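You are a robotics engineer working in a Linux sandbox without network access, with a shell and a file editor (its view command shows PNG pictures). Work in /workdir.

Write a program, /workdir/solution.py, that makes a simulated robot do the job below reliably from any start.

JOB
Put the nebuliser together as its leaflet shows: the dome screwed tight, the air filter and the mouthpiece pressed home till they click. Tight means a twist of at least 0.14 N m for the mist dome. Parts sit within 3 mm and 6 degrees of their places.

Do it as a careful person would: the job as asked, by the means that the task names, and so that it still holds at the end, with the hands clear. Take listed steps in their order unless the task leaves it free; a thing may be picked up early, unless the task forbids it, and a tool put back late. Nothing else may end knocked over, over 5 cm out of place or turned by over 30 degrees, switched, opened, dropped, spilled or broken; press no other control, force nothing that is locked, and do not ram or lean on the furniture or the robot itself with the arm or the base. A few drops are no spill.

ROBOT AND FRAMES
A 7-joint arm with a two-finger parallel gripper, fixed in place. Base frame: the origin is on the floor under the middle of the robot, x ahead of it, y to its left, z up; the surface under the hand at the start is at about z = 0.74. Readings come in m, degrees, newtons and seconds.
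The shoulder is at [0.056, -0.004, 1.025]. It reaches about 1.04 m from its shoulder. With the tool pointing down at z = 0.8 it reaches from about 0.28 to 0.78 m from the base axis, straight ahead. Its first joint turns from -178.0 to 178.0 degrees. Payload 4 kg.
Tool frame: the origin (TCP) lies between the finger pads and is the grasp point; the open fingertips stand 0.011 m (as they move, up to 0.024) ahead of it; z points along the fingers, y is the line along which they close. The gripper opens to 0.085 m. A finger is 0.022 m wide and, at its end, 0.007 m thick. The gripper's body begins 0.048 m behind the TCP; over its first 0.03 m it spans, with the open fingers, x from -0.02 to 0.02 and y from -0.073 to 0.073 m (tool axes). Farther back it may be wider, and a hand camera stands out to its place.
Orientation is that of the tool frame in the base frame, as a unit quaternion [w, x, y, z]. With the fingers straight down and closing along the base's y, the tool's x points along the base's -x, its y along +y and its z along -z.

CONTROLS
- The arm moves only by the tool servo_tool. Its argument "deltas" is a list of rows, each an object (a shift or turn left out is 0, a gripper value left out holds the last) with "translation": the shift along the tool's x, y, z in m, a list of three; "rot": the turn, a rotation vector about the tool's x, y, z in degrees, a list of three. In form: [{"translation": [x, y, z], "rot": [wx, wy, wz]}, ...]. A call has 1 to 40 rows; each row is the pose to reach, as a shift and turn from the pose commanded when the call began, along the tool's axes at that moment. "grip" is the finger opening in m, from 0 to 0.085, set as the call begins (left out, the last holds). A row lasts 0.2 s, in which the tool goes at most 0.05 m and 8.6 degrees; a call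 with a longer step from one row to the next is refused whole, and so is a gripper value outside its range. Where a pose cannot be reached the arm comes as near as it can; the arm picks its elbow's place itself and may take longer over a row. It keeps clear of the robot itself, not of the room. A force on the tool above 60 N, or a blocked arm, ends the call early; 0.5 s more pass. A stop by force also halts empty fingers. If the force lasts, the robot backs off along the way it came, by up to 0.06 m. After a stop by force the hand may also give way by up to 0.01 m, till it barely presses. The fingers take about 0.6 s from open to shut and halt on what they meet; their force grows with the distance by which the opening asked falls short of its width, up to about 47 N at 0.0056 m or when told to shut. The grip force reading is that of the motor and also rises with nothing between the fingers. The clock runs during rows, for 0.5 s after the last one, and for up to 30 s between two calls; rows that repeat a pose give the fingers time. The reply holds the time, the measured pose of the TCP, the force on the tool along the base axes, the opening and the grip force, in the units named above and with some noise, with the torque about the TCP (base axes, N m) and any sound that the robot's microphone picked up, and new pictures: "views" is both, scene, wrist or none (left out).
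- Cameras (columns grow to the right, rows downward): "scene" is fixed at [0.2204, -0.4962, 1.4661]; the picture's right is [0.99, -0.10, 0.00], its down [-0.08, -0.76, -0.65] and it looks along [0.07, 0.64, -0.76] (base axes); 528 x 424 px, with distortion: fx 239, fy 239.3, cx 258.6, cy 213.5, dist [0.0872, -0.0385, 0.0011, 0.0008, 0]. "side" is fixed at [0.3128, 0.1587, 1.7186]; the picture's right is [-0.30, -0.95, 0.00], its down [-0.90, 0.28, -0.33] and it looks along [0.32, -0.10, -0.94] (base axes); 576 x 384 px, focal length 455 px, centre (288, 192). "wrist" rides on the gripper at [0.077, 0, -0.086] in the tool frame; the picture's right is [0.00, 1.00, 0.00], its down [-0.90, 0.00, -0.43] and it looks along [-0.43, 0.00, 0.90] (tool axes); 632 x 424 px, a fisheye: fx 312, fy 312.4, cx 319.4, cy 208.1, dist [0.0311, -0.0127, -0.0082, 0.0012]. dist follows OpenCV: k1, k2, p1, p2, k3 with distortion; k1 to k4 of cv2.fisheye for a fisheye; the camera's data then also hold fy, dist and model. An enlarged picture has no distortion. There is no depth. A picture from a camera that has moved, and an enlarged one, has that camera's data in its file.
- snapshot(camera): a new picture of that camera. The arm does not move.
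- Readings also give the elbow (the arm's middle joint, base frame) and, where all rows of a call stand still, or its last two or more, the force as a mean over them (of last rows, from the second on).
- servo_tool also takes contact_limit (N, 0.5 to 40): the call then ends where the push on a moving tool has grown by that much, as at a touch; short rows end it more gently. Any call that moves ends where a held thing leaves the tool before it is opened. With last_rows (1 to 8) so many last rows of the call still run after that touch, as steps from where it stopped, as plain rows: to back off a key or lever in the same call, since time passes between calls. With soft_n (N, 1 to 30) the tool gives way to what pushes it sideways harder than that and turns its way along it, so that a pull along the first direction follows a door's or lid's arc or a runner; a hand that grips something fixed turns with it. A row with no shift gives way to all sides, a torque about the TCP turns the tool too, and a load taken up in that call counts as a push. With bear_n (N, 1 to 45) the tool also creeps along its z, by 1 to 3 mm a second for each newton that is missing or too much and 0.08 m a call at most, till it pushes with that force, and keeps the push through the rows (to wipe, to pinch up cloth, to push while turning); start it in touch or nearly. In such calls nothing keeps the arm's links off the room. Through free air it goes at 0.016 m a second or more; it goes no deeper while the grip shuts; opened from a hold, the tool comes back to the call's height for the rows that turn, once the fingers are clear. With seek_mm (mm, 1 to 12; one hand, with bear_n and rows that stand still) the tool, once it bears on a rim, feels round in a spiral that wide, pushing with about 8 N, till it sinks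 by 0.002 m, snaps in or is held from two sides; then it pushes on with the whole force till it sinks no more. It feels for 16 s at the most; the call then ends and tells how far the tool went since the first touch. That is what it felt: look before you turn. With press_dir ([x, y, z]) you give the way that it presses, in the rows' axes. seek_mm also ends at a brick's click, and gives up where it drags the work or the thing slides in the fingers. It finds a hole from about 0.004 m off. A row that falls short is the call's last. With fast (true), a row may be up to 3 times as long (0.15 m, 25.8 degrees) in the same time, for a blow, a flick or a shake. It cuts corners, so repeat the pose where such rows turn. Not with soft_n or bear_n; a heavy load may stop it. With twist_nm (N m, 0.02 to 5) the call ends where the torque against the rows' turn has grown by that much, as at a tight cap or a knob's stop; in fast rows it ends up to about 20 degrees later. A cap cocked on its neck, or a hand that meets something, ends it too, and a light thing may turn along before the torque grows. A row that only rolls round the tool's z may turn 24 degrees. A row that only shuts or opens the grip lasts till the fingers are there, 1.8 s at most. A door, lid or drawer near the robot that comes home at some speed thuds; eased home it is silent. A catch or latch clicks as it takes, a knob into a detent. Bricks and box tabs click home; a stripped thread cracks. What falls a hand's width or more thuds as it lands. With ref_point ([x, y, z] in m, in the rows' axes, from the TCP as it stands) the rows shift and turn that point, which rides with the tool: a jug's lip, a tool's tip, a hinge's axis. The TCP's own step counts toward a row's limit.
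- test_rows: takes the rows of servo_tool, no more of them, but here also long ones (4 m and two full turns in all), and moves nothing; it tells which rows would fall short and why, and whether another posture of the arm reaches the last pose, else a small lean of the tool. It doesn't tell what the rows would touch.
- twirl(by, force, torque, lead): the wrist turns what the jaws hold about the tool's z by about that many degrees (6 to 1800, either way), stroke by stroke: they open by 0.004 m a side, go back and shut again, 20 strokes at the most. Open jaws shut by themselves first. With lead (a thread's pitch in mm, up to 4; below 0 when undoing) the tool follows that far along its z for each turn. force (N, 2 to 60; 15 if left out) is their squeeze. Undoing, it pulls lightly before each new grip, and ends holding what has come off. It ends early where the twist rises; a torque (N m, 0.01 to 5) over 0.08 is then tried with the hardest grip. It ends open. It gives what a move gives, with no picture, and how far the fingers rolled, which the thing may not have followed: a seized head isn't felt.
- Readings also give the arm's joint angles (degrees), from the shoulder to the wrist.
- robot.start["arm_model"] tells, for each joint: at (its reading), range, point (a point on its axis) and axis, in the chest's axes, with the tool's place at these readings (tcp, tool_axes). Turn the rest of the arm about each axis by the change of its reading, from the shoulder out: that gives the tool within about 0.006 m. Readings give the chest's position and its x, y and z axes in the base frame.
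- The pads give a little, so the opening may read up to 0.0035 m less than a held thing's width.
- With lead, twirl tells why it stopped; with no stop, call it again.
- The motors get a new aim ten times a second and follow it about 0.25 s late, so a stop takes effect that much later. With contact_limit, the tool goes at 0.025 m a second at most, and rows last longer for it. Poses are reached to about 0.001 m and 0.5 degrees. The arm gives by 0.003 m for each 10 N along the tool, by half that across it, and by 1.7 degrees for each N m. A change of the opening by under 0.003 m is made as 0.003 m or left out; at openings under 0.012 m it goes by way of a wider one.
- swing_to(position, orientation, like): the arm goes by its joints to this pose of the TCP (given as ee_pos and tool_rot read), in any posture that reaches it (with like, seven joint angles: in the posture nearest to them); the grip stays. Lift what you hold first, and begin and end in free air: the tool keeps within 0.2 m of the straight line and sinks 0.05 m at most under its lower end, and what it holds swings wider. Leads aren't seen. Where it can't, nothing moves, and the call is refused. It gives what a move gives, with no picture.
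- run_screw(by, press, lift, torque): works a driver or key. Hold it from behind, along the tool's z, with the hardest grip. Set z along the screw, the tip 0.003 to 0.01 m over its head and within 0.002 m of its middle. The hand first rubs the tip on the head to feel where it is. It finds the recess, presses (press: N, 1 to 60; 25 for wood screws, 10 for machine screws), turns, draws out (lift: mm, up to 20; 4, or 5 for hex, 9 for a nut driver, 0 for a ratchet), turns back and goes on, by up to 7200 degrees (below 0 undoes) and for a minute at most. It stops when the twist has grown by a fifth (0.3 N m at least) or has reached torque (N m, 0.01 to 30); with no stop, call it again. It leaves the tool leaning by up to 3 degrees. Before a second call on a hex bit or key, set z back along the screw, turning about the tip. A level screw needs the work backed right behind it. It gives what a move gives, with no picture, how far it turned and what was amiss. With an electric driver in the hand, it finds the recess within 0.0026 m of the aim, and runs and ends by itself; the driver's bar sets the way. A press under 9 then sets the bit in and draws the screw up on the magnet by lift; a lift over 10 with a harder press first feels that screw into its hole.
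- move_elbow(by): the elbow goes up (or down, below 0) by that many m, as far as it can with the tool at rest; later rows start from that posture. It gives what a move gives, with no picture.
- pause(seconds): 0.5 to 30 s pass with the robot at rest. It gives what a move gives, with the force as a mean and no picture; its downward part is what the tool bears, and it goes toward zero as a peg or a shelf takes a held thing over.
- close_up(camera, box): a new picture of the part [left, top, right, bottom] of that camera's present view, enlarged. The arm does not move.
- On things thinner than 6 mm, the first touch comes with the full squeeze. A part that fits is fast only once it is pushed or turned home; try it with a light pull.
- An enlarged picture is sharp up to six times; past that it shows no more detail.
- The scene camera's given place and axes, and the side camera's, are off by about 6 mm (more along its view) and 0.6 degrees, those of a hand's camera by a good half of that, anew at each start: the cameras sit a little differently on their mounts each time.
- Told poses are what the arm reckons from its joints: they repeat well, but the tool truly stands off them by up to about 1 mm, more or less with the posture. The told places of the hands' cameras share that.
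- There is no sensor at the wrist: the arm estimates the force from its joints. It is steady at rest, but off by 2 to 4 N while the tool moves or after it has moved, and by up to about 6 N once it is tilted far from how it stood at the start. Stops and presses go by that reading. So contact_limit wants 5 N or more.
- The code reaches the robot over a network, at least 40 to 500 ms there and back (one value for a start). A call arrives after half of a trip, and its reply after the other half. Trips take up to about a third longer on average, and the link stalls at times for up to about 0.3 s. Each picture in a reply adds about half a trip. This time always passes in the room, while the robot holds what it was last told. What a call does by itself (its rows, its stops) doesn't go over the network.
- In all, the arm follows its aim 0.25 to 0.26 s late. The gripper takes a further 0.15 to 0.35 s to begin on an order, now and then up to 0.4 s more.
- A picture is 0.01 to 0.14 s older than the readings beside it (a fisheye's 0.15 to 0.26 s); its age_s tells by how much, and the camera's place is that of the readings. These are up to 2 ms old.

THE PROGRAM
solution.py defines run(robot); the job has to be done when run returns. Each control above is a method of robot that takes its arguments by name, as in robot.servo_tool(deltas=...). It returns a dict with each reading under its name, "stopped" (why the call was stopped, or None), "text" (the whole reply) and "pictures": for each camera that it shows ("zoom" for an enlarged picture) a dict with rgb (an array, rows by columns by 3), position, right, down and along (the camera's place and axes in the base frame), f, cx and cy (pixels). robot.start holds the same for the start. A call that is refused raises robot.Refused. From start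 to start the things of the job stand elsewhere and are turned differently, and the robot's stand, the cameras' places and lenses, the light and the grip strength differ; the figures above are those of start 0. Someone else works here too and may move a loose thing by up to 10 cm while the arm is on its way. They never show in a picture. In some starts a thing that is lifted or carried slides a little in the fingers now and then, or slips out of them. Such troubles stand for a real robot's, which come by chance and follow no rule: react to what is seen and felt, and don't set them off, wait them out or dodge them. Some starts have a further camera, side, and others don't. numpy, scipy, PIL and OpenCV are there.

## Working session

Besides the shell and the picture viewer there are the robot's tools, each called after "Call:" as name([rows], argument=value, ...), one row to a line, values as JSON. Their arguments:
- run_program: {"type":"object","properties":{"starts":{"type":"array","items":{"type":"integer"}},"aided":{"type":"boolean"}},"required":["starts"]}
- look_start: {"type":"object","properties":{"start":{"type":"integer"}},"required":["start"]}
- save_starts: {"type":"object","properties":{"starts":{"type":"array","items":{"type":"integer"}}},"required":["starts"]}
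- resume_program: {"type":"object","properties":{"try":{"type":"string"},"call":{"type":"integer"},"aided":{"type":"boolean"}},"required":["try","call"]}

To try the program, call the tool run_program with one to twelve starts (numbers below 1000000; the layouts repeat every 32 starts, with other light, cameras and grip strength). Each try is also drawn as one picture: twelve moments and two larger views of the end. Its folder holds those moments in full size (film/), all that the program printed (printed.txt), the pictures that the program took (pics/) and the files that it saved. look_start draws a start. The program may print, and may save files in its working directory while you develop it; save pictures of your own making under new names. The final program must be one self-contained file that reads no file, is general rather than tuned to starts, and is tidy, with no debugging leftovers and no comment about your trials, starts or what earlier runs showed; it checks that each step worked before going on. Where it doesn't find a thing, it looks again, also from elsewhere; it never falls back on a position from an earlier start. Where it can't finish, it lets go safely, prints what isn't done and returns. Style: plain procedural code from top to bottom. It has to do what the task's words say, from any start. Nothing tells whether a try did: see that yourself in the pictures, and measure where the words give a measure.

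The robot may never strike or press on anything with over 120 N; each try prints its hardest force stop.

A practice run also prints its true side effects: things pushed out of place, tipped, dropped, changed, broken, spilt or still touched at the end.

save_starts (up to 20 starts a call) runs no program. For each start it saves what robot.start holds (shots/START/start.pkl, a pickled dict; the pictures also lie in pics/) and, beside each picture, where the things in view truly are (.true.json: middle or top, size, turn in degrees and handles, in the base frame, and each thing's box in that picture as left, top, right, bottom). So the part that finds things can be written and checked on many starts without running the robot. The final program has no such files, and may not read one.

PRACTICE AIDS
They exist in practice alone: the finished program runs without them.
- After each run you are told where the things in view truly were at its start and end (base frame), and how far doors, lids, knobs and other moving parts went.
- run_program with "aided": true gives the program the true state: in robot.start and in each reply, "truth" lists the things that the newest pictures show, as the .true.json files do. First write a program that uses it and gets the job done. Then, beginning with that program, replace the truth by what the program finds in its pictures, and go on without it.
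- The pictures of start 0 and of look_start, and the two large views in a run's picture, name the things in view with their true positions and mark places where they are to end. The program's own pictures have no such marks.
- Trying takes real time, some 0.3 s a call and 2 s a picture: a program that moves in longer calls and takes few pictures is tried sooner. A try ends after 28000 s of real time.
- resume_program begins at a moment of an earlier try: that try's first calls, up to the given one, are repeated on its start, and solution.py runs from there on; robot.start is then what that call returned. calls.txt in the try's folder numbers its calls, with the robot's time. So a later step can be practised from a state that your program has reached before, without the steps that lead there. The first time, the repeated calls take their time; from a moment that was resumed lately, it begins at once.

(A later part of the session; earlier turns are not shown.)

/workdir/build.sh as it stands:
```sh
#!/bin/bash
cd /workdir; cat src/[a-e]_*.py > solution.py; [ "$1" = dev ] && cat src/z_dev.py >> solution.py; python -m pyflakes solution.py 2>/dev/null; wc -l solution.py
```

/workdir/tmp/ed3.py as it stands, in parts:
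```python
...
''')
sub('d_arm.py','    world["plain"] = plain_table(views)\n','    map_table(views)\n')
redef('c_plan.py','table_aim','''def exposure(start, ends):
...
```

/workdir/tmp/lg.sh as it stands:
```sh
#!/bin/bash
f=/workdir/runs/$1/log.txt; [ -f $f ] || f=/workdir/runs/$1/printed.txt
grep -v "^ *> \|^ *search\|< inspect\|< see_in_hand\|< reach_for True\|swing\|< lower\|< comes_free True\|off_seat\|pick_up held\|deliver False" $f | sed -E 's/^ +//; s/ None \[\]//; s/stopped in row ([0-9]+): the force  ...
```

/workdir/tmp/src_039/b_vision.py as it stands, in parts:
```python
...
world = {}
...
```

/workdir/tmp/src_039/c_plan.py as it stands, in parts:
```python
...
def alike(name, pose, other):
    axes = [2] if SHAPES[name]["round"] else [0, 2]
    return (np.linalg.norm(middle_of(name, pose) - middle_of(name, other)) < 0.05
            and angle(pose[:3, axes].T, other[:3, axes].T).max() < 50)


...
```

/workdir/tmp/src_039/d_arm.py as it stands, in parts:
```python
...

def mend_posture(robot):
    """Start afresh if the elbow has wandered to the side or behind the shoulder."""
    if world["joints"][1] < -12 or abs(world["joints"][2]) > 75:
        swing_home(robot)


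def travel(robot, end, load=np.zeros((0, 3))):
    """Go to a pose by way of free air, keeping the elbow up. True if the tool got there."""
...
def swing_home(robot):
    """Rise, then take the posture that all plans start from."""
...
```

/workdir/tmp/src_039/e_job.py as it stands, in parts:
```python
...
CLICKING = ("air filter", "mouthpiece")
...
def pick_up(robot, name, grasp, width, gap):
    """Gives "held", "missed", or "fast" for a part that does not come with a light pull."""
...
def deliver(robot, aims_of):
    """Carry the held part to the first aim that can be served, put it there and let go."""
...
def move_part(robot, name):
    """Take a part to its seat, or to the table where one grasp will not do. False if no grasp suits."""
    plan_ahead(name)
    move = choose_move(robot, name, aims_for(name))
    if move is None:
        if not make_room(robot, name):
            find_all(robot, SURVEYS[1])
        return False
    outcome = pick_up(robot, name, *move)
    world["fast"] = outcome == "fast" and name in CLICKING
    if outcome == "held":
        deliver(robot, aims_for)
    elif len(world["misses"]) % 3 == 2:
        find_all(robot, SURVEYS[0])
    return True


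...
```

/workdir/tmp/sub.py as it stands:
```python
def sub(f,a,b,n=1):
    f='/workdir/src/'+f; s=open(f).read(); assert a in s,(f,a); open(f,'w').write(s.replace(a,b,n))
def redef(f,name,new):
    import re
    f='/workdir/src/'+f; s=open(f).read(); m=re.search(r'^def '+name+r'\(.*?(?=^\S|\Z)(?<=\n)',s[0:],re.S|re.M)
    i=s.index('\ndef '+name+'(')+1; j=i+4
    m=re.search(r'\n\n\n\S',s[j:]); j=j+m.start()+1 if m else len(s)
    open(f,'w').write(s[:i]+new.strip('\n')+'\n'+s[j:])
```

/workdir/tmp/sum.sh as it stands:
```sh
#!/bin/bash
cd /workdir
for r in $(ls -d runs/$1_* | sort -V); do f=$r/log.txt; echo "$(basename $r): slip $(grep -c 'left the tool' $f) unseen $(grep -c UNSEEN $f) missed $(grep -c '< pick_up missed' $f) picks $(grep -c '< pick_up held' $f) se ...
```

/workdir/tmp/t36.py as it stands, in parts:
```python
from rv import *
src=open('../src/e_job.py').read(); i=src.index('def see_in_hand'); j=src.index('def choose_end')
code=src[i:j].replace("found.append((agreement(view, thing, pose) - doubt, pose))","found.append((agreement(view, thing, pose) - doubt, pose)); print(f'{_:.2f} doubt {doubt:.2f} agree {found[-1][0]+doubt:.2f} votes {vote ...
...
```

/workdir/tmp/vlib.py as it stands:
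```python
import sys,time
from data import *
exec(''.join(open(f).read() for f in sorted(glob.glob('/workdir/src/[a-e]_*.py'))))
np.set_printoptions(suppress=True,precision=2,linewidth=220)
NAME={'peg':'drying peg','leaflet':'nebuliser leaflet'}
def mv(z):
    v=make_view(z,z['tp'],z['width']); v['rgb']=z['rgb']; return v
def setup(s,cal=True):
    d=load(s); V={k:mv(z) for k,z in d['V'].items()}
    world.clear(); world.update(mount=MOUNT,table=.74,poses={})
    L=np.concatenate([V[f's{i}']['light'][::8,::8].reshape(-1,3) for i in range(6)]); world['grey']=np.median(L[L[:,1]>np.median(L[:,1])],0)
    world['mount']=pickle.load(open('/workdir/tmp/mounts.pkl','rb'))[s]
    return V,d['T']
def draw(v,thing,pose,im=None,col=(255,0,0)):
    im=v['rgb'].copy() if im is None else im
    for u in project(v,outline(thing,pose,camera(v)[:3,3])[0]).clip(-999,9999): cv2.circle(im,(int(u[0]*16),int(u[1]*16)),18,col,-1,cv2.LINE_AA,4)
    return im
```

```bash
cd /workdir && python - <<'E'
import glob,re,numpy as np
Q=[];R=[]
for f in sorted(glob.glob('runs/03[6-9]*/log.txt')):
    q=[eval(m) for m in re.findall(r' q (\[[^]]*\])',open(f).read())]
    q=np.array(q)
    print(f.split('/')[1], q.min(0), q.max(0))
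E
sed -n 1,40p tmp/t23.py
```

```text
036_start32 [ -57   -6  -37   43  -72   10 -120] [ 73  74  43 117  53  94  82]
036_start33 [ -22   -6  -48   28  -42   31 -138] [ 70  83  44 109  65  83 130]
036_start34 [ -42   -6  -35   49  -29   38 -127] [ 45  81  41 109  42  95  55]
036_start35 [ -28   -6  -28   24  -36   25 -132] [ 57  76  43 109  46  90  93]
036_start36 [ -30   -6  -26   55  -50   20 -114] [ 73  70  34 117  46  66 126]
036_start37 [ -25   -6  -31   63  -42  -80 -175] [ 77  70  72 119 165  73 123]
036_start38 [-56  -6 -42  29 -64   9 -78] [ 62  89  43 109  81  93 143]
036_start39 [ -58   -6  -26   40  -52   33 -130] [ 50  80  44 109  48  89 129]
036_start40 [ -70   -6  -42   56  -48   21 -106] [ 43  80  43 124  22  73 117]
036_start41 [-46  -6 -21  38 -81  36 -69] [ 65  80  52 119  46  75 149]
036_start42 [ -49   -6  -10   59  -85   35 -110] [ 54  69  54 109  70  94 144]
036_start43 [ -63   -6  -35   48  -90    6 -175] [ 44  83  41 124  46  88 137]
037_start44 [ -41   -6  -34   38 -107   28  -75] [ 66  86  38 113  50  84 133]
037_start45 [ -20   -6  -25   39  -96   32 -149] [ 69  73  43 109  60  92 125]
037_start46 [ -58   -6  -26   40  -99   36 -101] [ 68  76  49 114  43  85 144]
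037_start47 [ -59   -6  -77   48 -152  -67 -147] [ 52  73  34 120  55  76 175]
037_start50 [ -59   -6  -49   27  -59   33 -139] [ 60  78  49 112  68  92 103]
037_start54 [ -38   -6  -31   45  -48   31 -119] [ 72  80  51 114  42  92 125]
038_start48 [ -48   -6  -18   47  -66   32 -117] [ 56  77  30 109  43  80 124]
038_start49 [ -45   -6  -28   52  -86   37 -110] [ 49  77  53 109  24  84 139]
038_start51 [ -79   -6  -70   33 -175  -68 -176] [ 50  77  34 109  41  86  90]
038_start52 [ -58   -6  -76   33 -173  -88  -67] [ 41  72  41 109  75  83 175]
038_start53 [ -46   -6  -10   52 -109   37  -77] [ 49  71  60 109  31  90 112]
038_start55 [ -58   -6  -44   42  -45   13 -145] [ 66  80  52 109  63  88 126]
038_start56 [ -50   -6  -24   49  -66   30 -130] [ 72  77  36 109  46  88 133]
038_start57 [-31  -6 -26  46 -49 -15 -66] [ 64  75  30 124  46  69 167]
039_start58 [ -72   -6  -39   47 -100   10 -152] [ 53  75  49 121  32  82 130]
039_start59 [ -70   -6  -35   46  -65   42 -131] [ 51  76  39 119  44  87  74]
039_start60 [ -58   -6  -26   44 -176  -70 -176] [ 61  81  39 116  38  88 146]
039_start61 [ -43   -6  -33   40  -59   24 -127] [ 56  83  42 109  38  88  64]
039_start62 [ -89   -6  -41   51  -45   29 -136] [ 40  74  48 121  50  81  76]
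039_start63 [ -37   -6  -50    5  -51   30 -149] [ 57  72  39 109  63 118  96]
039_start64 [ -55   -6  -28   46  -63    9 -126] [ 70  79  44 117  61  90 118]
039_start65 [-20  -6 -26  24 -42  30 -69] [ 60  80  46 109  46  89 120]
039_start66 [ -25   -6  -28   48  -22   41 -132] [ 54  78  49 109  41  95  55]
039_start67 [ -19   -6  -29    3  -36   31 -117] [ 58  83  48 110  47 118  92]
039_start68 [ -13   -6  -45   46  -26   20 -104] [ 58  86  42 117  47  71 111]
039_start69 [ -25   -6  -30   30  -45  -70 -172] [ 76  71  61 119 149 117 124]
from vlib import *
cv2.setNumThreads(1)
old=False
if old:
    src=open('src_034/c_plan.py').read(); exec(src[src.index('def table_aim'):src.index('def viewpoints')])
ims=[]; tot=[]
for s in range(int(sys.argv[1]),32,2):
    V,T=setup(s); world['poses']=pickle.load(open(f'poses{s}.pkl','rb')); map_table([V[f's{i}'] for i in range(6)]); world['fitted']=[]
    line=f'{s:2d}'; t0=time.time(); legs=[]; risk=0
    for name in PARTS:
        first=world['poses'][name]
        if name in ('mist dome','mouthpiece'):
            set_pose(name,world['poses'][name]); line+=f' |{name[-3:]}'; world['dead ends']=[]; nd=0
            for k in range(5):
                plan_ahead(name); line+='*'*(len(world['dead ends'])-nd); nd=len(world['dead ends']); pose=world['poses'][name]
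                for n,aim in enumerate(aims_for(name)):
                    M=moves(name,pose,aim)
                    if M: break
                if not M: line+=' NONE'; break
                c,pose,g,w,e=M[0]; lv=tightness((pose@g)[None],w,way_back(name,g,w))[0]
                a,b=middle_of(name,pose),middle_of(name,e); x=exposure(a,b[None,:2])[0]; legs.append((name,a,b))
                if name=='mouthpiece': risk+=x
                line+=f' {"HSLLL"[n]}{c:.1f}(w{w*1000:.0f} {tilt_of(pose@g):.0f}/{tilt_of(e@g):.0f}{"t"*lv} {x*100:.0f})'
                set_pose(name,e)
                if aim['home']: break
        world['poses'][name]=seat_of(name)
        if not old:
            m=np.zeros(MAP_SIZE,np.uint8); m[cells(place(first,SHAPES[name]['hull']))]=1
            if name!='mouthpiece': world['plain']|=(cv2.dilate(m,disc(31))>0)&(world['inland']>0)
    tot.append(risk); print(line,f'{time.time()-t0:.0f}s',flush=True)
    map_heights(); H=world['heights'][2]
    im=np.zeros((*MAP_SIZE,3),np.uint8); im[world['plain']]=200; im[(H>TABLE+MM)&(H<TABLE+.2695)]=(255,150,150)
    for name,a,b in legs:
        cv2.arrowedLine(im,tuple(int(v) for v in cells(a))[::-1],tuple(int(v) for v in cells(b))[::-1],(0,0,255) if name=='mouthpiece' else (0,140,0),3)
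    ims.append(im[::-1,::-1][50:450,100:680])
print(np.mean(tot)); mont(ims,6,300,labels=range(int(sys.argv[1]),32,2),out=f'm{sys.argv[1]}.png')
```

```bash
cd /workdir && for f in runs/03[6-9]*/log.txt; do grep -B2 " swing_to " $f | grep "short" | sed -E "s/^ +//; s/F \[[^]]*\]//; s/out of reach, approached as far as the arm can//" | sed "s|^|$(basename $(dirname $f)) |" | cut -c1-230; done
```

```text
038_start51 ! test row 6, 7, 8, 9, 10, 11, 12, 13, 14 (row 6: joint 5, 7 at its end (1 is at the shoulder); short by 0.008 m and 3.0 degrees; another posture of the arm reaches th
039_start63 ! 394 servo_tool [0.6815, 0.0634, 1.0827]  w 0.0344 q [-9, 63, -41, 5, 7, 118, 2] None [': row 6 (row 6: joint 6 at its end (1 is at the shoulder); short by 0.006 m and 0.0 degrees)']
039_start63 ! 534 servo_tool [0.5936, 0.0394, 1.0801]  w 0.0337 q [0, 48, -16, 30, 11, 118, -5] None [': row 5 (row 5: joint 6 at its end (1 is at the shoulder); short by 0.007 m and 0.0 degrees)']
039_start63 ! 613 servo_tool [0.6695, 0.0849, 1.0963]  w 0.0337 q [-7, 58, -9, 11, -24, 117, 5] None [': row 7 (row 7: joint 6 at its end (1 is at the shoulder); short by 0.024 m and 0.0 degrees)']
039_start67 ! 126 servo_tool [0.7008, -0.0447, 1.0409]  w 0.058 q [-17, 66, 4, 3, -36, 118, 6] None [': row 5 (row 5: joint 6 at its end (1 is at the shoulder); short by 0.011 m and 0.0 degrees)']
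039_start69 ! 105 servo_tool [0.5788, 0.1363, 1.0899]  w 0.058 q [11, 47, -12, 30, 8, 117, -4] None [': row 7 (row 7: joint 6 at its end (1 is at the shoulder); short by 0.031 m and 1.0 degrees)']
```

```bash
cd /workdir && bash tmp/lg.sh 039_start63 | cut -c1-150 | awk '/fit_part True/{n++} n>=4' | head -170
```

```text
< fit_part True
seen mouthpiece 0.91 pic 39 <[ 659.4 -161.5  754. ] z[0.77,-0.64,-0.07] x[-0.08,0.01,-1.0]>
< plan_ahead None
< choose_move (<[-13.8   0.    8.8] z[1.0,0,0.09] x[-0.09,0,1.0]>,0.0258,0.0080)
reach_for agree 0.92 pic 40 <[ 659.9 -161.5  755. ] z[0.77,-0.64,-0.07] x[-0.09,0,-1.0]>
< choose_end (<[670.4 143.1 758.3] z[0.26,-0.96,-0.1] x[-0.03,0.1,-0.99]>,0.0080,False)
hand agree 0.82 pic 41 moved [-0.   0.2  0.3] [ 0.  -0.6  0.6]
! 350 [0.6731,0.1334,0.7699] F [-1.1,-1.1,-1.6] w 0.0255 TOUCH6
< deliver None
seen mouthpiece 0.82 pic 43 <[669.3 143.5 754.3] z[0.28,-0.96,-0.07] x[-0.1,0.04,-0.99]>
< plan_ahead None
< choose_move (<[-17.6   0.   22.6] z[0.91,0,-0.42] x[0.42,0,0.91]>,0.0258,0.0080)
reach_for agree 0.92 pic 44 <[670.4 143.2 755.4] z[0.28,-0.96,-0.08] x[-0.1,0.06,-0.99]>
< choose_end (<[696.3 146.3 740. ] z[0,0,1.0] x[0.71,-0.71,0]>,0.0080,False)
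! 379 move_elbow [0.6843,0.1594,0.7968] F [-2.1,-4.1,-2.9] w 0.0255
hand agree 0.91 pic 45 moved [-0.2  0.3  1.2] [ 0.4 -0.4  0.7]
! 382 [0.683,0.1593,0.7729] F [-1.8,-2.6,-2.2] w 0.0148 stopped in row 10: the held thing left the tool; the commanded pose is []
< deliver None
< search_askew (0.3898,<[693.7  65.  752.7] z[0.85,0.53,-0.03] x[-0.21,0.39,0.9]>)
UNSEEN mouthpiece 0.19 pic 47 <[689.7 148.8 740. ] z[0,0,1.0] x[1.0,0,0]>
! 394 [0.6815,0.0634,1.0827] F [-3.4,-1.4,-2.6] w 0.0344 None ['OOR: row 6 (row 6: joint 6 at its end; short by 0.006 m and 0 degrees)']
< find_all None
! 416 move_elbow [0.6233,0.1347,0.8467] F [-2.2,-3.1,-1.7] w 0.0344
seen mouthpiece 0.86 pic 49 <[693.2  64.9 754.3] z[0.84,0.53,-0.09] x[-0.04,-0.1,-0.99]>
< plan_ahead None
< choose_move (<[-15.8   0.    4.3] z[0.94,0,0.34] x[-0.34,0,0.94]>,0.0258,0.0080)
reach_for agree 0.93 pic 50 <[693.7  64.6 755.5] z[0.85,0.53,-0.08] x[-0.03,-0.1,-0.99]>
< choose_end (<[629.6 136.9 758.3] z[-0.26,0.96,-0.1] x[0.03,-0.1,-0.99]>,0.0080,False)
hand agree 0.83 pic 51 moved [0.1 0.2 0.6] [ 0. -0.  0.]
! 436 [0.628,0.1418,0.7728] F [-1.8,0,-1.4] w 0.0255 TOUCH6
< deliver None
seen mouthpiece 0.77 pic 53 <[629.6 136.1 754.5] z[-0.28,0.96,-0.08] x[0.12,-0.04,-0.99]>
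< plan_ahead None
< choose_move (<[-17.5   0.   24.7] z[0.82,0,-0.57] x[0.57,0,0.82]>,0.0258,0.0080)
reach_for agree 0.87 pic 54 <[630.1 136.9 755.4] z[-0.29,0.95,-0.09] x[0.11,-0.06,-0.99]>
< choose_end (<[646.3 176.3 740. ] z[0,0,1.0] x[0.71,-0.71,0]>,0.0080,False)
! 463 [0.622,0.1634,0.8046] F [0.4,-1.5,-1.4] w 0.0181 stopped in row 5: the held thing left the tool; the commanded pose is  []
< deliver None
seen mouthpiece 0.81 pic 56 <[643.2 140.5 754.2] z[-0.37,0.93,-0.07] x[0.12,-0.03,-0.99]>
< plan_ahead None
< choose_move (<[-17.5   0.   24.7] z[0.82,0,-0.57] x[0.57,0,0.82]>,0.0258,0.0080)
reach_for agree 0.89 pic 57 <[643.7 141.  755.6] z[-0.38,0.92,-0.09] x[0.12,-0.05,-0.99]>
< choose_end (<[646.3 176.3 740. ] z[0,0,1.0] x[0.71,-0.71,0]>,0.0080,False)
hand agree 0.89 pic 58 moved [-0.2  0.3  0.8] [0.4 0.4 0.8]
! 495 [0.6329,0.1893,0.7656] F [-2.1,-3.4,-1.3] w 0.0255 TOUCH4
< deliver None
seen mouthpiece 0.87 pic 60 <[645.6 175.7 740.2] z[0,0,1.0] x[0.71,-0.71,0]>
< plan_ahead None
< choose_move (<[ 0.   0.  28.3] z[0,0,-1.0] x[0,1.0,0]>,0.0258,0.0080)
reach_for agree 0.91 pic 61 <[645.5 175.3 740.1] z[0,0,1.0] x[0.71,-0.71,0]>
< choose_end (<[511.  -94.3 875.5] z[0,0,1.0] x[0.98,0.22,0]>,0.0040,True)
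! 522 [0.5801,0.0462,0.8665] F [0,-1.2,-1.7] w 0.0144 stopped in row 9: the held thing left the tool; the commanded pose is  []
< deliver None
< search_askew (0.4625,<[607.7 -13.5 749.1] z[0.31,0.95,0.08] x[-0.87,0.32,-0.38]>)
UNSEEN mouthpiece 0.14 pic 63 <[577.4  46.6 740. ] z[0,0,1.0] x[1.0,0,0]>
! 534 [0.5936,0.0394,1.0801] F [-0.2,-1.0,-3.2] w 0.0337 None ['OOR: row 5 (row 5: joint 6 at its end; short by 0.007 m and 0 degrees)']
< find_all None
seen mouthpiece 0.76 pic 65 <[655.   46.9 754.5] z[-0.91,-0.41,-0.07] x[-0.11,0.06,0.99]>
< plan_ahead None
< choose_move (<[15.1  0.   7.3] z[-0.98,0,0.17] x[-0.17,0,-0.98]>,0.0258,0.0080)
reach_for agree 0.81 pic 66 <[655.4  46.5 755.1] z[-0.91,-0.4,-0.08] x[-0.12,0.06,0.99]>
< choose_end (<[653.1 198.4 758.3] z[0.26,-0.96,-0.1] x[0.03,-0.1,0.99]>,0.0080,False)
hand agree 0.86 pic 67 moved [-1.9  0.   1. ] [-3.8  0.8  0.6]
! 574 [0.6559,0.1924,0.7726] F [-1.9,-1.8,-1.4] w 0.0255 TOUCH19
< deliver None
seen mouthpiece 0.85 pic 69 <[652.5 199.5 754.4] z[0.22,-0.97,-0.09] x[-0.03,-0.1,0.99]>
< plan_ahead None
< choose_move (<[17.6 -0.  22.6] z[-0.91,0,-0.42] x[-0.42,0,0.91]>,0.0258,0.0080)
reach_for agree 0.94 pic 70 <[653.3 199.1 755.5] z[0.22,-0.97,-0.08] x[-0.05,-0.1,0.99]>
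< choose_end (<[692.3 115.5 740. ] z[0,0,1.0] x[-0.5,0.87,0]>,0.0080,False)
! 601 [0.6606,0.1707,0.8066] F [-1.1,-1.9,-1.8] w 0.0178 stopped in row 5: the held thing left the tool; the commanded pose is  []
< deliver None
< search_askew (0.3799,<[646.8 138.9 782.8] z[-0.53,0.85,-0.04] x[-0.84,-0.53,-0.07]>)
UNSEEN mouthpiece 0.15 pic 72 <[673.8 171.2 740. ] z[0,0,1.0] x[1.0,0,0]>
! 613 [0.6695,0.0849,1.0963] F [-1.7,-0.2,-1.8] w 0.0337 None ['OOR: row 7 (row 7: joint 6 at its end; short by 0.024 m and 0 degrees)']
seen mouthpiece 0.89 pic 74 <[593.5 202.8 754.7] z[0.84,-0.53,-0.1] x[-0.11,0,-0.99]>
< find_all None
seen mouthpiece 0.87 pic 76 <[593.3 202.7 754.4] z[0.84,-0.53,-0.09] x[-0.11,0,-0.99]>
< plan_ahead None
< choose_move (<[-17.9   0.   22.9] z[0.94,0,-0.34] x[0.34,0,0.94]>,0.0258,0.0080)
reach_for agree 0.95 pic 77 <[594.7 202.7 755.4] z[0.84,-0.53,-0.08] x[-0.11,-0.02,-0.99]>
< choose_end (<[697.7  54.5 740. ] z[0,0,1.0] x[0.5,-0.87,0]>,0.0040,False)
! 657 [0.6259,0.1734,0.8077] F [0.2,-0.9,-3.8] w 0.0181 stopped in row 5: the held thing left the tool; the commanded pose is  ['heard: thud']
< deliver None
seen mouthpiece 0.77 pic 79 <[591.6 158.4 754.4] z[0.95,0.29,-0.07] x[-0.04,-0.11,-0.99]>
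< plan_ahead None
< choose_move (<[-15.3   0.   10. ] z[1.0,0,0] x[0,0,1.0]>,0.0258,0.0080)
reach_for agree 0.93 pic 80 <[592.3 158.5 755.4] z[0.95,0.3,-0.09] x[-0.06,-0.11,-0.99]>
< choose_end (<[531.1  48.2 758.3] z[0,0.99,-0.1] x[0,-0.1,-0.99]>,0.0080,False)
hand agree 0.86 pic 81 moved [-0.2  0.1 -0.1] [ 0.2 -0.5 -0. ]
! 686 [0.5311,0.0604,0.7711] F [-1.8,-3.7,-0.8] w 0.0252 TOUCH5
< deliver None
seen mouthpiece 0.80 pic 83 <[530.6  49.1 754. ] z[-0.01,1.0,-0.07] x[0.03,-0.07,-1.0]>
< plan_ahead None
< choose_move (<[-16.4   0.   24.1] z[0.87,0,-0.5] x[0.5,0,0.87]>,0.0258,0.0080)
reach_for agree 0.91 pic 84 <[531.6  49.4 755. ] z[-0.02,1.0,-0.07] x[0.06,-0.07,-1.0]>
< choose_end (<[557.7  74.5 740. ] z[0,0,1.0] x[0.5,-0.87,0]>,0.0080,False)
! 715 move_elbow [0.55,0.0889,0.7979] F [-0.7,-3.7,-2.7] w 0.0255
hand agree 0.91 pic 85 moved [0.6 0.2 0.1] [-0.  -0.7  0.8]
! 719 [0.5497,0.0892,0.7635] F [-1.6,-3.6,-1.2] w 0.0255 TOUCH4
< deliver None
seen mouthpiece 0.90 pic 87 <[557.3  74.2 740.1] z[0,0,1.0] x[0.48,-0.88,0]>
< plan_ahead None
< choose_move (<[ 0.   0.  28.3] z[0,0,-1.0] x[0,1.0,0]>,0.0258,0.0080)
reach_for agree 0.89 pic 88 <[557.4  73.8 740.1] z[0,0,1.0] x[0.48,-0.88,0]>
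< choose_end (<[511.1 -94.4 875.5] z[0,0,1.0] x[0.98,0.22,0]>,0.0040,True)
! 748 move_elbow [0.5107,-0.0938,0.9544] F [-1.4,-0.4,-2.5] w 0.0255
hand agree 0.63 pic 89 moved [ 0.5  0.1 -0.5] [ 0.2  0.1 -0.4]
! 751 [0.5125,-0.0955,0.9165] F [-1.6,0.6,-0.7] w 0.0255 TOUCH14
! 752 [0.5128,-0.0956,0.9159] F [-3.7,0.8,0.1] w 0.0255 TOUCH6
! 753 pause [0.5128,-0.0957,0.9159] F [-2.7,1.4,0.4] w 0.0255
< press None
< set_in True
< deliver None
seen mouthpiece 0.86 pic 91 <[511.2 -94.3 882.6] z[0.02,0,1.0] x[0.98,0.22,-0.01]>
< choose_move (<[-0.  -1.7 45.8] z[0,0.09,-1.0] x[0,-1.0,-0.09]>,0.0230,0.0080)
reach_for agree 0.88 pic 92 <[512.3 -94.2 882.4] z[0.01,0,1.0] x[0.98,0.22,-0.01]>
! 783 pause [0.5134,-0.0961,0.9289] F [0.9,-1.8,0.4] w 0.0233
! 788 [0.5131,-0.0962,0.9229] F [-0.2,-1.9,16.1] w 0.0229 None ['heard: snap']
< press None
< press_mouthpiece None
seen mouthpiece 0.86 pic 94 <[511.  -94.1 876.6] z[0.01,0,1.0] x[0.98,0.21,-0.01]>
< fit_part True
```

```bash
cd /workdir && python tmp/slips.py 'runs/03[4-9]*'; cat tmp/slips.py
```

```text
034_start0 f! c b d d m!
034_start22 f c! c b d d m m m~~! m~ m m m~ m! m m m m
034_start24 f c b d d m m
034_start29 f c b d d m m m
034_start7 f c b d~ d m m
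034_start9 f c b d d m m
036_start32 f! f c b! b d d m m
036_start33 f c b d d d m! m m! m! m m
036_start34 f c b! b! b d d m m
036_start35 f c b d d d m m m
036_start36 f c b d d d m m m
036_start37 f c b d d d m m m
036_start38 f c b d d d m! m m
036_start39 f c b d d m m
036_start40 f c b d d d m m
036_start41 f c b d d m m
036_start42 f c b d d m m
036_start43 f c b d~ d m m m~ m
037_start44 f c b d d m m
037_start45 f c b d d m m
037_start46 f c~ b d d m m m
037_start47 f c b d d m m
037_start50 f c c b d d m m m m
037_start54 f c b d d m m m m
038_start48 f c~ b d d m m
038_start49 f c b d d d m m
038_start51 f c b d d m m m
038_start52 f c b d d m m m m
038_start53 f c b d d m m m
038_start55 f~ c b d~ d d m~! m m
038_start56 f c b d d m m
038_start57 f c b d d d m m
039_start58 f c b d d m m m m
039_start59 f c b d d m m m
039_start60 f c b d d m m m m m m m m m m! m! m m m m
039_start61 f c b d d m m
039_start62 f c b b d d~ m m m
039_start63 f c b d d m m! m m! m m! m m! m! m m m
039_start64 f c b! b d d m! m m
039_start65 f c~ b d d d m m m
039_start66 f c b d d m m
039_start67 f c c b d d m m m
039_start68 f c~ b d d d m m m
039_start69 f c~ b! b~ d d d~ m m m
('air filter', 27) 45 1
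('medicine cup', 42) 47 2
('mist baffle', 13) 49 5
('mist baffle', 44) 1 0
('mist dome', 19) 3 0
('mist dome', 59) 97 0
('mouthpiece', 25) 25 5
('mouthpiece', 26) 121 10
('mouthpiece', 69) 4 1
import re,sys,glob,collections
tot=collections.Counter(); sl=collections.Counter()
for f in sorted(glob.glob(sys.argv[1]+'/log.txt')):
    L=open(f).read().split('\n'); part=None; out=[]; held=False
    for l in L:
        m=re.search(r'> pick_up (.*)',l)
        if m: part=m.group(1)
        m=re.search(r'< choose_move \(.*>,(\S+),',l)
        if m: w=float(m.group(1))*1000
        if '< pick_up held' in l: tot[part,round(w)]+=1; out.append(part.split()[-1][0]); held=True
        if 'left the tool' in l and held: sl[part,round(w)]+=1; out[-1]+='!'; held=False
        m=re.search(r'hand agree (\S+) pic \d+ moved \[(.*?)\]',l)
        if m and sum(float(x)**2 for x in m.group(2).split())>16: out[-1]+='~'
    print(f.split('/')[1],' '.join(out))
for k in sorted(tot): print(k,tot[k],sl[k])
```

```bash
cd /workdir/tmp && python - <<'E'
from sub import *
redef('d_arm.py','mend_posture','''def mend_posture(robot):
    """Start afresh if the elbow has wandered to the side or behind the shoulder, or if the wrist
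    has flipped over and the hand is empty."""
    joints = world["joints"]
    if joints[1] < -12 or abs(joints[2]) > 75 or (joints[5] < 0 and not world["held"]):
        swing_home(robot)
''')
sub('e_job.py','''    outcome = pick_up(robot, name, *move)
    world["fast"] = outcome == "fast" and name in CLICKING
    if outcome == "held":
        deliver(robot, aims_for)
''','''    start = world["poses"][name]
    outcome = pick_up(robot, name, *move)
    world["fast"] = outcome == "fast" and name in CLICKING
    if outcome == "held":
        deliver(robot, aims_for)
        if alike(name, start, world["poses"][name]):
            world["dead ends"].append(start)
''')
E
cd /workdir && diff -r tmp/src_039 src; ./build.sh dev; grep -n "q \[" runs/039_start69/log.txt | sed -E 's/F \[[^]]*\]//' | awk -F'q ' '{print $1 $2}' | grep -E "\[-?[0-9]+, -?[0-9]+, -?[0-9]+, -?[0-9]+, -?[0-9]+, -[0-9]+," | cut -c1-140
```

```text
diff -r tmp/src_039/d_arm.py src/d_arm.py
57,58c57,60
<     """Start afresh if the elbow has wandered to the side or behind the shoulder."""
<     if world["joints"][1] < -12 or abs(world["joints"][2]) > 75:
---
>     """Start afresh if the elbow has wandered to the side or behind the shoulder, or if the wrist
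>     has flipped over and the hand is empty."""
>     joints = world["joints"]
>     if joints[1] < -12 or abs(joints[2]) > 75 or (joints[5] < 0 and not world["held"]):
diff -r tmp/src_039/e_job.py src/e_job.py
374a375
>     start = world["poses"][name]
378a380,381
>         if alike(name, start, world["poses"][name]):
>             world["dead ends"].append(start)
1693 solution.py
280:   ! 322 move_elbow [0.5897, 0.1407, 0.8619]  w 0.0749 [36, 46, 39, 81, 149, -63, -172] None []
282:   ! 325 servo_tool [0.5884, 0.14, 0.7906]  w 0.0749 [40, 56, 49, 85, 134, -61, -161] None []
283:   ! 326 servo_tool [0.5889, 0.1409, 0.78]  w 0.0749 [41, 57, 49, 85, 134, -60, -162] None []
286:   ! 329 servo_tool [0.5888, 0.1413, 0.7949]  w 0.058 [41, 56, 50, 84, 135, -61, -162] None []
302:    ! 339 servo_tool [0.5726, -0.0547, 0.8772]  w 0.0577 [27, 49, 61, 88, 135, -70, -158] None []
303:    ! 340 servo_tool [0.5723, -0.0545, 0.8707]  w 0.0577 [27, 49, 61, 89, 135, -69, -157] stopped in row 8: the force on the tool change
304:    ! 341 servo_tool [0.5724, -0.0546, 0.8707]  w 0.0577 [27, 49, 61, 89, 135, -69, -157] stopped in row 5: the force on the tool change
```

Call:
run_program(starts=[60,51,52,47,37,69])

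```text
start 60: the program ran to its end; ended at 1157 s after 615 calls; force stops 0; side effects: none; picture: runs/040_start60/film.png
truly, at the start (base frame, m): nebuliser middle [0.682, 0.065, 0.781], turned -108.0 degrees; medicine cup middle [0.526, -0.031, 0.76], turned -111.0 degrees; mist baffle middle [0.627, 0.241, 0.754], turned -149.0 degrees; air filter middle [0.6, 0.388, 0.754], turned -151.0 degrees; mist dome middle [0.623, -0.129, 0.769], turned -50.0 degrees; mouthpiece middle [0.588, -0.259, 0.757], turned 1.0 degrees; blue lead middle [0.697, 0.374, 0.743]; nebuliser leaflet middle [0.926, -0.023, 0.873], turned -86.0 degrees
truly, at the end (base frame, m): nebuliser middle [0.681, 0.065, 0.781], turned -111.0 degrees; medicine cup middle [0.701, 0.1, 0.816], turned -131.0 degrees; mist baffle middle [0.701, 0.101, 0.843], turned -140.0 degrees; air filter middle [0.684, 0.002, 0.81], turned 143.0 degrees; mist dome middle [0.7, 0.101, 0.852], turned -137.0 degrees; mouthpiece middle [0.694, 0.103, 0.907], turned -111.0 degrees
The nebuliser is assembled.

start 51: the program ran to its end; ended at 963 s after 482 calls; force stops 0; side effects: none; picture: runs/040_start51/film.png
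truly, at the start (base frame, m): nebuliser middle [0.602, -0.011, 0.781], turned 165.0 degrees; medicine cup middle [0.647, 0.2, 0.76], turned 4.0 degrees; mist baffle middle [0.834, 0.308, 0.754], turned 49.0 degrees; air filter middle [0.544, 0.16, 0.754], turned 131.0 degrees; mist dome middle [0.691, -0.166, 0.769], turned 140.0 degrees; mouthpiece middle [0.717, -0.036, 0.755], turned 160.0 degrees; drying peg middle [0.565, -0.18, 0.752], turned -90.0 degrees
truly, at the end (base frame, m): nebuliser middle [0.602, -0.011, 0.781], turned 164.0 degrees; medicine cup middle [0.64, -0.026, 0.816], turned -11.0 degrees; mist baffle middle [0.64, -0.026, 0.843], turned 64.0 degrees; air filter middle [0.54, -0.02, 0.81], turned 116.0 degrees; mist dome middle [0.64, -0.026, 0.852], turned 150.0 degrees; mouthpiece middle [0.641, -0.02, 0.907], turned 165.0 degrees; drying peg middle [0.565, -0.18, 0.752], turned -90.0 degrees
The nebuliser is assembled.

start 52: the program ran to its end; ended at 869 s after 452 calls; force stops 0; side effects: none; picture: runs/040_start52/film.png
truly, at the start (base frame, m): nebuliser middle [0.748, 0.111, 0.781], turned 90.0 degrees; medicine cup middle [0.586, 0.234, 0.76], turned 145.0 degrees; mist baffle middle [0.666, 0.321, 0.754], turned -146.0 degrees; air filter middle [0.614, 0.403, 0.754], turned -50.0 degrees; mist dome middle [0.706, -0.149, 0.769], turned 85.0 degrees; mouthpiece middle [0.59, 0.048, 0.752], turned -88.0 degrees; drying peg middle [0.615, -0.18, 0.752], turned -90.0 degrees
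truly, at the end (base frame, m): nebuliser middle [0.748, 0.111, 0.781], turned 90.0 degrees; medicine cup middle [0.743, 0.072, 0.816], turned 145.0 degrees; mist baffle middle [0.743, 0.072, 0.843], turned -146.0 degrees; air filter middle [0.722, 0.169, 0.81], turned -65.0 degrees; mist dome middle [0.743, 0.071, 0.852], turned -110.0 degrees; mouthpiece middle [0.751, 0.071, 0.907], turned 89.0 degrees; drying peg middle [0.615, -0.18, 0.752], turned -90.0 degrees
The nebuliser is assembled.

start 47: the program ran to its end; ended at 773 s after 421 calls; force stops 0; side effects: none; picture: runs/040_start47/film.png
truly, at the start (base frame, m): nebuliser middle [0.713, 0.059, 0.781], turned -76.0 degrees; medicine cup middle [0.581, 0.21, 0.76], turned -91.0 degrees; mist baffle middle [0.556, 0.057, 0.754], turned 4.0 degrees; air filter middle [0.584, -0.162, 0.754], turned 57.0 degrees; mist dome middle [0.667, -0.184, 0.769], turned -114.0 degrees; mouthpiece middle [0.487, -0.032, 0.752], turned 91.0 degrees; drying peg middle [0.565, -0.28, 0.752], turned -90.0 degrees
truly, at the end (base frame, m): nebuliser middle [0.712, 0.059, 0.781], turned -79.0 degrees; medicine cup middle [0.709, 0.1, 0.816], turned -66.0 degrees; mist baffle middle [0.709, 0.1, 0.843], turned 45.0 degrees; air filter middle [0.748, 0.008, 0.81], turned 56.0 degrees; mist dome middle [0.709, 0.1, 0.852], turned 131.0 degrees; mouthpiece middle [0.702, 0.098, 0.906], turned -79.0 degrees
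The nebuliser is assembled.

start 37: the program ran to its end; ended at 1044 s after 557 calls; force stops 0; side effects: none; picture: runs/040_start37/film.png
truly, at the start (base frame, m): nebuliser middle [0.536, -0.036, 0.781], turned 161.0 degrees; medicine cup middle [0.565, 0.135, 0.76], turned 30.0 degrees; mist baffle middle [0.564, 0.295, 0.754], turned -1.0 degrees; air filter middle [0.649, 0.274, 0.754], turned 150.0 degrees; mist dome middle [0.645, -0.287, 0.769], turned -24.0 degrees; mouthpiece middle [0.66, -0.228, 0.752], turned -99.0 degrees; drying peg middle [0.465, -0.23, 0.752], turned -90.0 degrees
truly, at the end (base frame, m): nebuliser middle [0.537, -0.034, 0.781], turned 155.0 degrees; medicine cup middle [0.571, -0.055, 0.816], turned -9.0 degrees; mist baffle middle [0.571, -0.055, 0.843], turned -26.0 degrees; air filter middle [0.473, -0.033, 0.81], turned 140.0 degrees; mist dome middle [0.571, -0.055, 0.852], turned -93.0 degrees; mouthpiece middle [0.574, -0.049, 0.907], turned 156.0 degrees; drying peg middle [0.465, -0.23, 0.752], turned -90.0 degrees; nebuliser leaflet middle [0.792, 0.007, 0.873], turned -90.0 degrees
The nebuliser is assembled.

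start 69: the program ran to its end; ended at 945 s after 480 calls; force stops 0; side effects: none; picture: runs/040_start69/film.png
truly, at the start (base frame, m): nebuliser middle [0.536, -0.036, 0.781], turned 161.0 degrees; medicine cup middle [0.565, 0.135, 0.76], turned 30.0 degrees; mist baffle middle [0.564, 0.295, 0.754], turned -1.0 degrees; air filter middle [0.649, 0.274, 0.754], turned 150.0 degrees; mist dome middle [0.645, -0.287, 0.769], turned -24.0 degrees; mouthpiece middle [0.66, -0.228, 0.752], turned -99.0 degrees; nebuliser leaflet middle [0.792, 0.007, 0.873], turned -90.0 degrees; blue lead middle [0.597, 0.374, 0.743]; blue plug middle [0.703, 0.349, 0.746], turned -90.0 degrees
truly, at the end (base frame, m): nebuliser middle [0.537, -0.036, 0.781], turned 159.0 degrees; medicine cup middle [0.572, -0.055, 0.816], turned 16.0 degrees; mist baffle middle [0.572, -0.055, 0.843], turned -22.0 degrees; air filter middle [0.473, -0.039, 0.81], turned 143.0 degrees; mist dome middle [0.572, -0.055, 0.852], turned -90.0 degrees; mouthpiece middle [0.575, -0.049, 0.907], turned 159.0 degrees; drying peg middle [0.465, -0.23, 0.752], turned -90.0 degrees; nebuliser leaflet middle [0.792, 0.007, 0.873], turned -90.0 degrees
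The nebuliser is assembled.
```

```bash
cd /workdir; bash tmp/sum.sh 040; python tmp/slips.py 'runs/040*'; grep -h twists runs/040*/log.txt runs/039*/log.txt; cat runs/040_start60/printed.txt | head; ls runs/040_start60 | grep -v "^[dv][0-9]"
```

```text
040_start37: slip 0 unseen 0 missed 1 picks 9 seek 0 nopress 0 noplan 0 noend 0 screw 2 OOR 0 limit 0 tw 0.48, 0.62
040_start47: slip 0 unseen 0 missed 0 picks 7 seek 0 nopress 0 noplan 0 noend 0 screw 1 OOR 0 limit 0 tw 0.61, 0.75
040_start51: slip 1 unseen 0 missed 1 picks 8 seek 0 nopress 0 noplan 0 noend 0 screw 1 OOR 0 limit 0 tw 0.51, 0.54
040_start52: slip 0 unseen 0 missed 0 picks 8 seek 0 nopress 0 noplan 0 noend 0 screw 1 OOR 0 limit 0 tw 0.63, 0.73
040_start60: slip 1 unseen 0 missed 0 picks 12 seek 0 nopress 0 noplan 0 noend 0 screw 1 OOR 0 limit 0 tw 0.82, 0.72
040_start69: slip 0 unseen 0 missed 0 picks 9 seek 0 nopress 0 noplan 0 noend 0 screw 1 OOR 0 limit 0 tw 0.67, 0.58
040_start37 f c b d d d m m m
040_start47 f c~ b d d m m
040_start51 f c b d d m! m m~
040_start52 f c b d d m m m
040_start60 f c b d~ d d d m m! m m m
040_start69 f c b d d d m m m
('air filter', 27) 6 0
('medicine cup', 42) 6 0
('mist baffle', 13) 6 0
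('mist dome', 19) 1 0
('mist dome', 59) 15 0
('mouthpiece', 25) 3 1
('mouthpiece', 26) 15 0
('mouthpiece', 69) 1 1
 twists [0.06, 0.03, 0.0, -0.02, 0.2, 0.15, 0.2, 0.17, 0.19, 0.17, 0.18, 0.18, 0.34, 0.45, 0.42, 0.38, 0.33]
 twists [-0.06, -0.05, -0.07, -0.06, 0.21, 0.19, 0.48, 0.62]
 twists [0.02, 0.05, 0.01, 0.1, 0.32, 0.31, 0.4, 0.29, 0.31, 0.61, 0.75]
 twists [-0.08, -0.07, -0.03, 0.01, 0.29, 0.26, 0.32, 0.28, 0.24, 0.27, 0.23, 0.51, 0.54]
 twists [0.19, 0.04, -0.1, 0.03, 0.25, 0.32, 0.32, 0.33, 0.58, 0.63, 0.73]
 twists [-0.04, 0.0, 0.03, 0.04, 0.29, 0.24, 0.26, 0.27, 0.29, 0.27, 0.44, 0.82, 0.72]
 twists [-0.01, -0.19, -0.04, -0.05, 0.2, 0.1, 0.13, 0.13, 0.67, 0.58]
 twists [-0.05, -0.05, -0.09, -0.15, 0.11, 0.15, 0.2, 0.21, 0.25, 0.23, 0.17, 0.38, 0.41]
 twists [-0.1, -0.02, -0.04, -0.08, 0.11, 0.11, 0.15, 0.09, 0.1, 0.09, 0.57, 0.64]
 twists [-0.02, -0.05, -0.05, -0.02, 0.19, 0.13, 0.18, 0.19, 0.23, 0.26, 0.62, 0.85]
 twists [-0.02, -0.07, -0.07, -0.18, 0.09, 0.08, 0.07, 0.14, 0.14, 0.19, 0.19, 0.36, 0.63, 0.57]
 twists [0.15, 0.11, 0.07, 0.07, 0.31, 0.31, 0.37, 0.43, 0.37, 0.3, 0.33, 0.84, 0.87]
 twists [0.06, 0.1, 0.14, 0.1, 0.31, 0.28, 0.33, 0.26, 0.29, 0.5, 0.75, 0.78]
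 twists [0.0, -0.04, -0.03, 0.04, 0.39, 0.24, 0.18, 0.19, 0.24, 0.2, 0.5, 0.54]
 twists [-0.05, -0.05, -0.06, -0.02, 0.19, 0.17, 0.22, 0.22, 0.14, 0.36, 0.58, 0.68]
 twists [0.12, 0.2, 0.18, 0.14, 0.32, 0.29, 0.29, 0.27, 0.36, 0.66, 0.92]
 twists [-0.02, -0.06, -0.03, -0.15, 0.15, 0.19, 0.17, 0.14, 0.13, 0.2, 0.2, 0.38, 0.67, 0.58]
 twists [-0.16, -0.21, -0.13, -0.14, 0.09, 0.08, 0.03, 0.07, 0.04, 0.03, 0.02, 0.34, 0.54]
 twists [-0.04, -0.11, 0.05, 0.15, 0.5, 0.35, 0.28, 0.17, 0.49, 0.31, 0.41, 0.15, 0.59, 0.71]
The nebuliser is assembled.
calls.txt
film
film.png
log.txt
pics
printed.txt
solution.py
```

View /workdir/runs/040_start60/film.png

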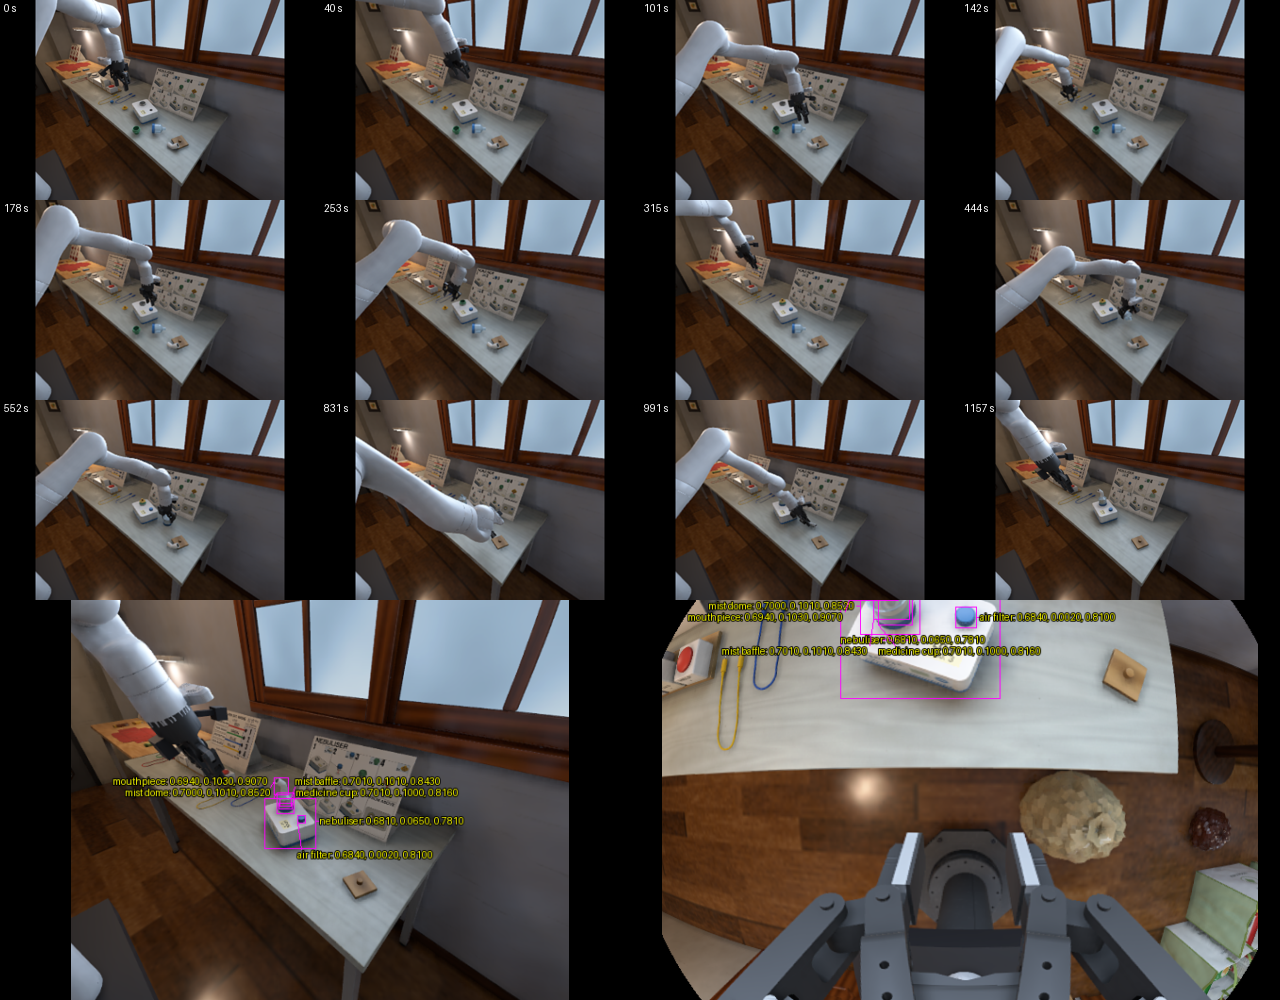

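```bash
cd /workdir && ./build.sh && rm -rf tmp/src_041 && cp -r src tmp/src_041 && md5sum solution.py && tail -12 solution.py; grep -c crack runs/03[6-9]*/log.txt runs/040*/log.txt | grep -v ":0"; sed -n 1,12p runs/040_start60/calls.txt | cut -c1-250; grep -n "left the tool\|thud\|snap" runs/040_start60/calls.txt | cut -c1-250
```

```text
1617 solution.py
316bab4f38b2f9285f4de2dfcf7d71d3  solution.py
    swing_home(robot)


def run(robot):
    try:
        assemble(robot)
    except robot.Refused as refusal:
        print("The robot refused a move:", refusal)
        if world["held"]:
            put_down(robot)
    missing = [name for name in PARTS if name not in world["fitted"]]
    print("Not done: " + ", ".join(missing) if missing else "The nebuliser is assembled.")
1 1.8 s servo_tool
2 10.1 s swing_to
3 12.5 s servo_tool
4 12.5 s close_up
5 16.5 s servo_tool
6 16.6 s close_up
7 16.7 s close_up
8 18.3 s servo_tool
9 19.2 s servo_tool
10 19.3 s close_up
11 22.4 s servo_tool
12 23.4 s servo_tool
```

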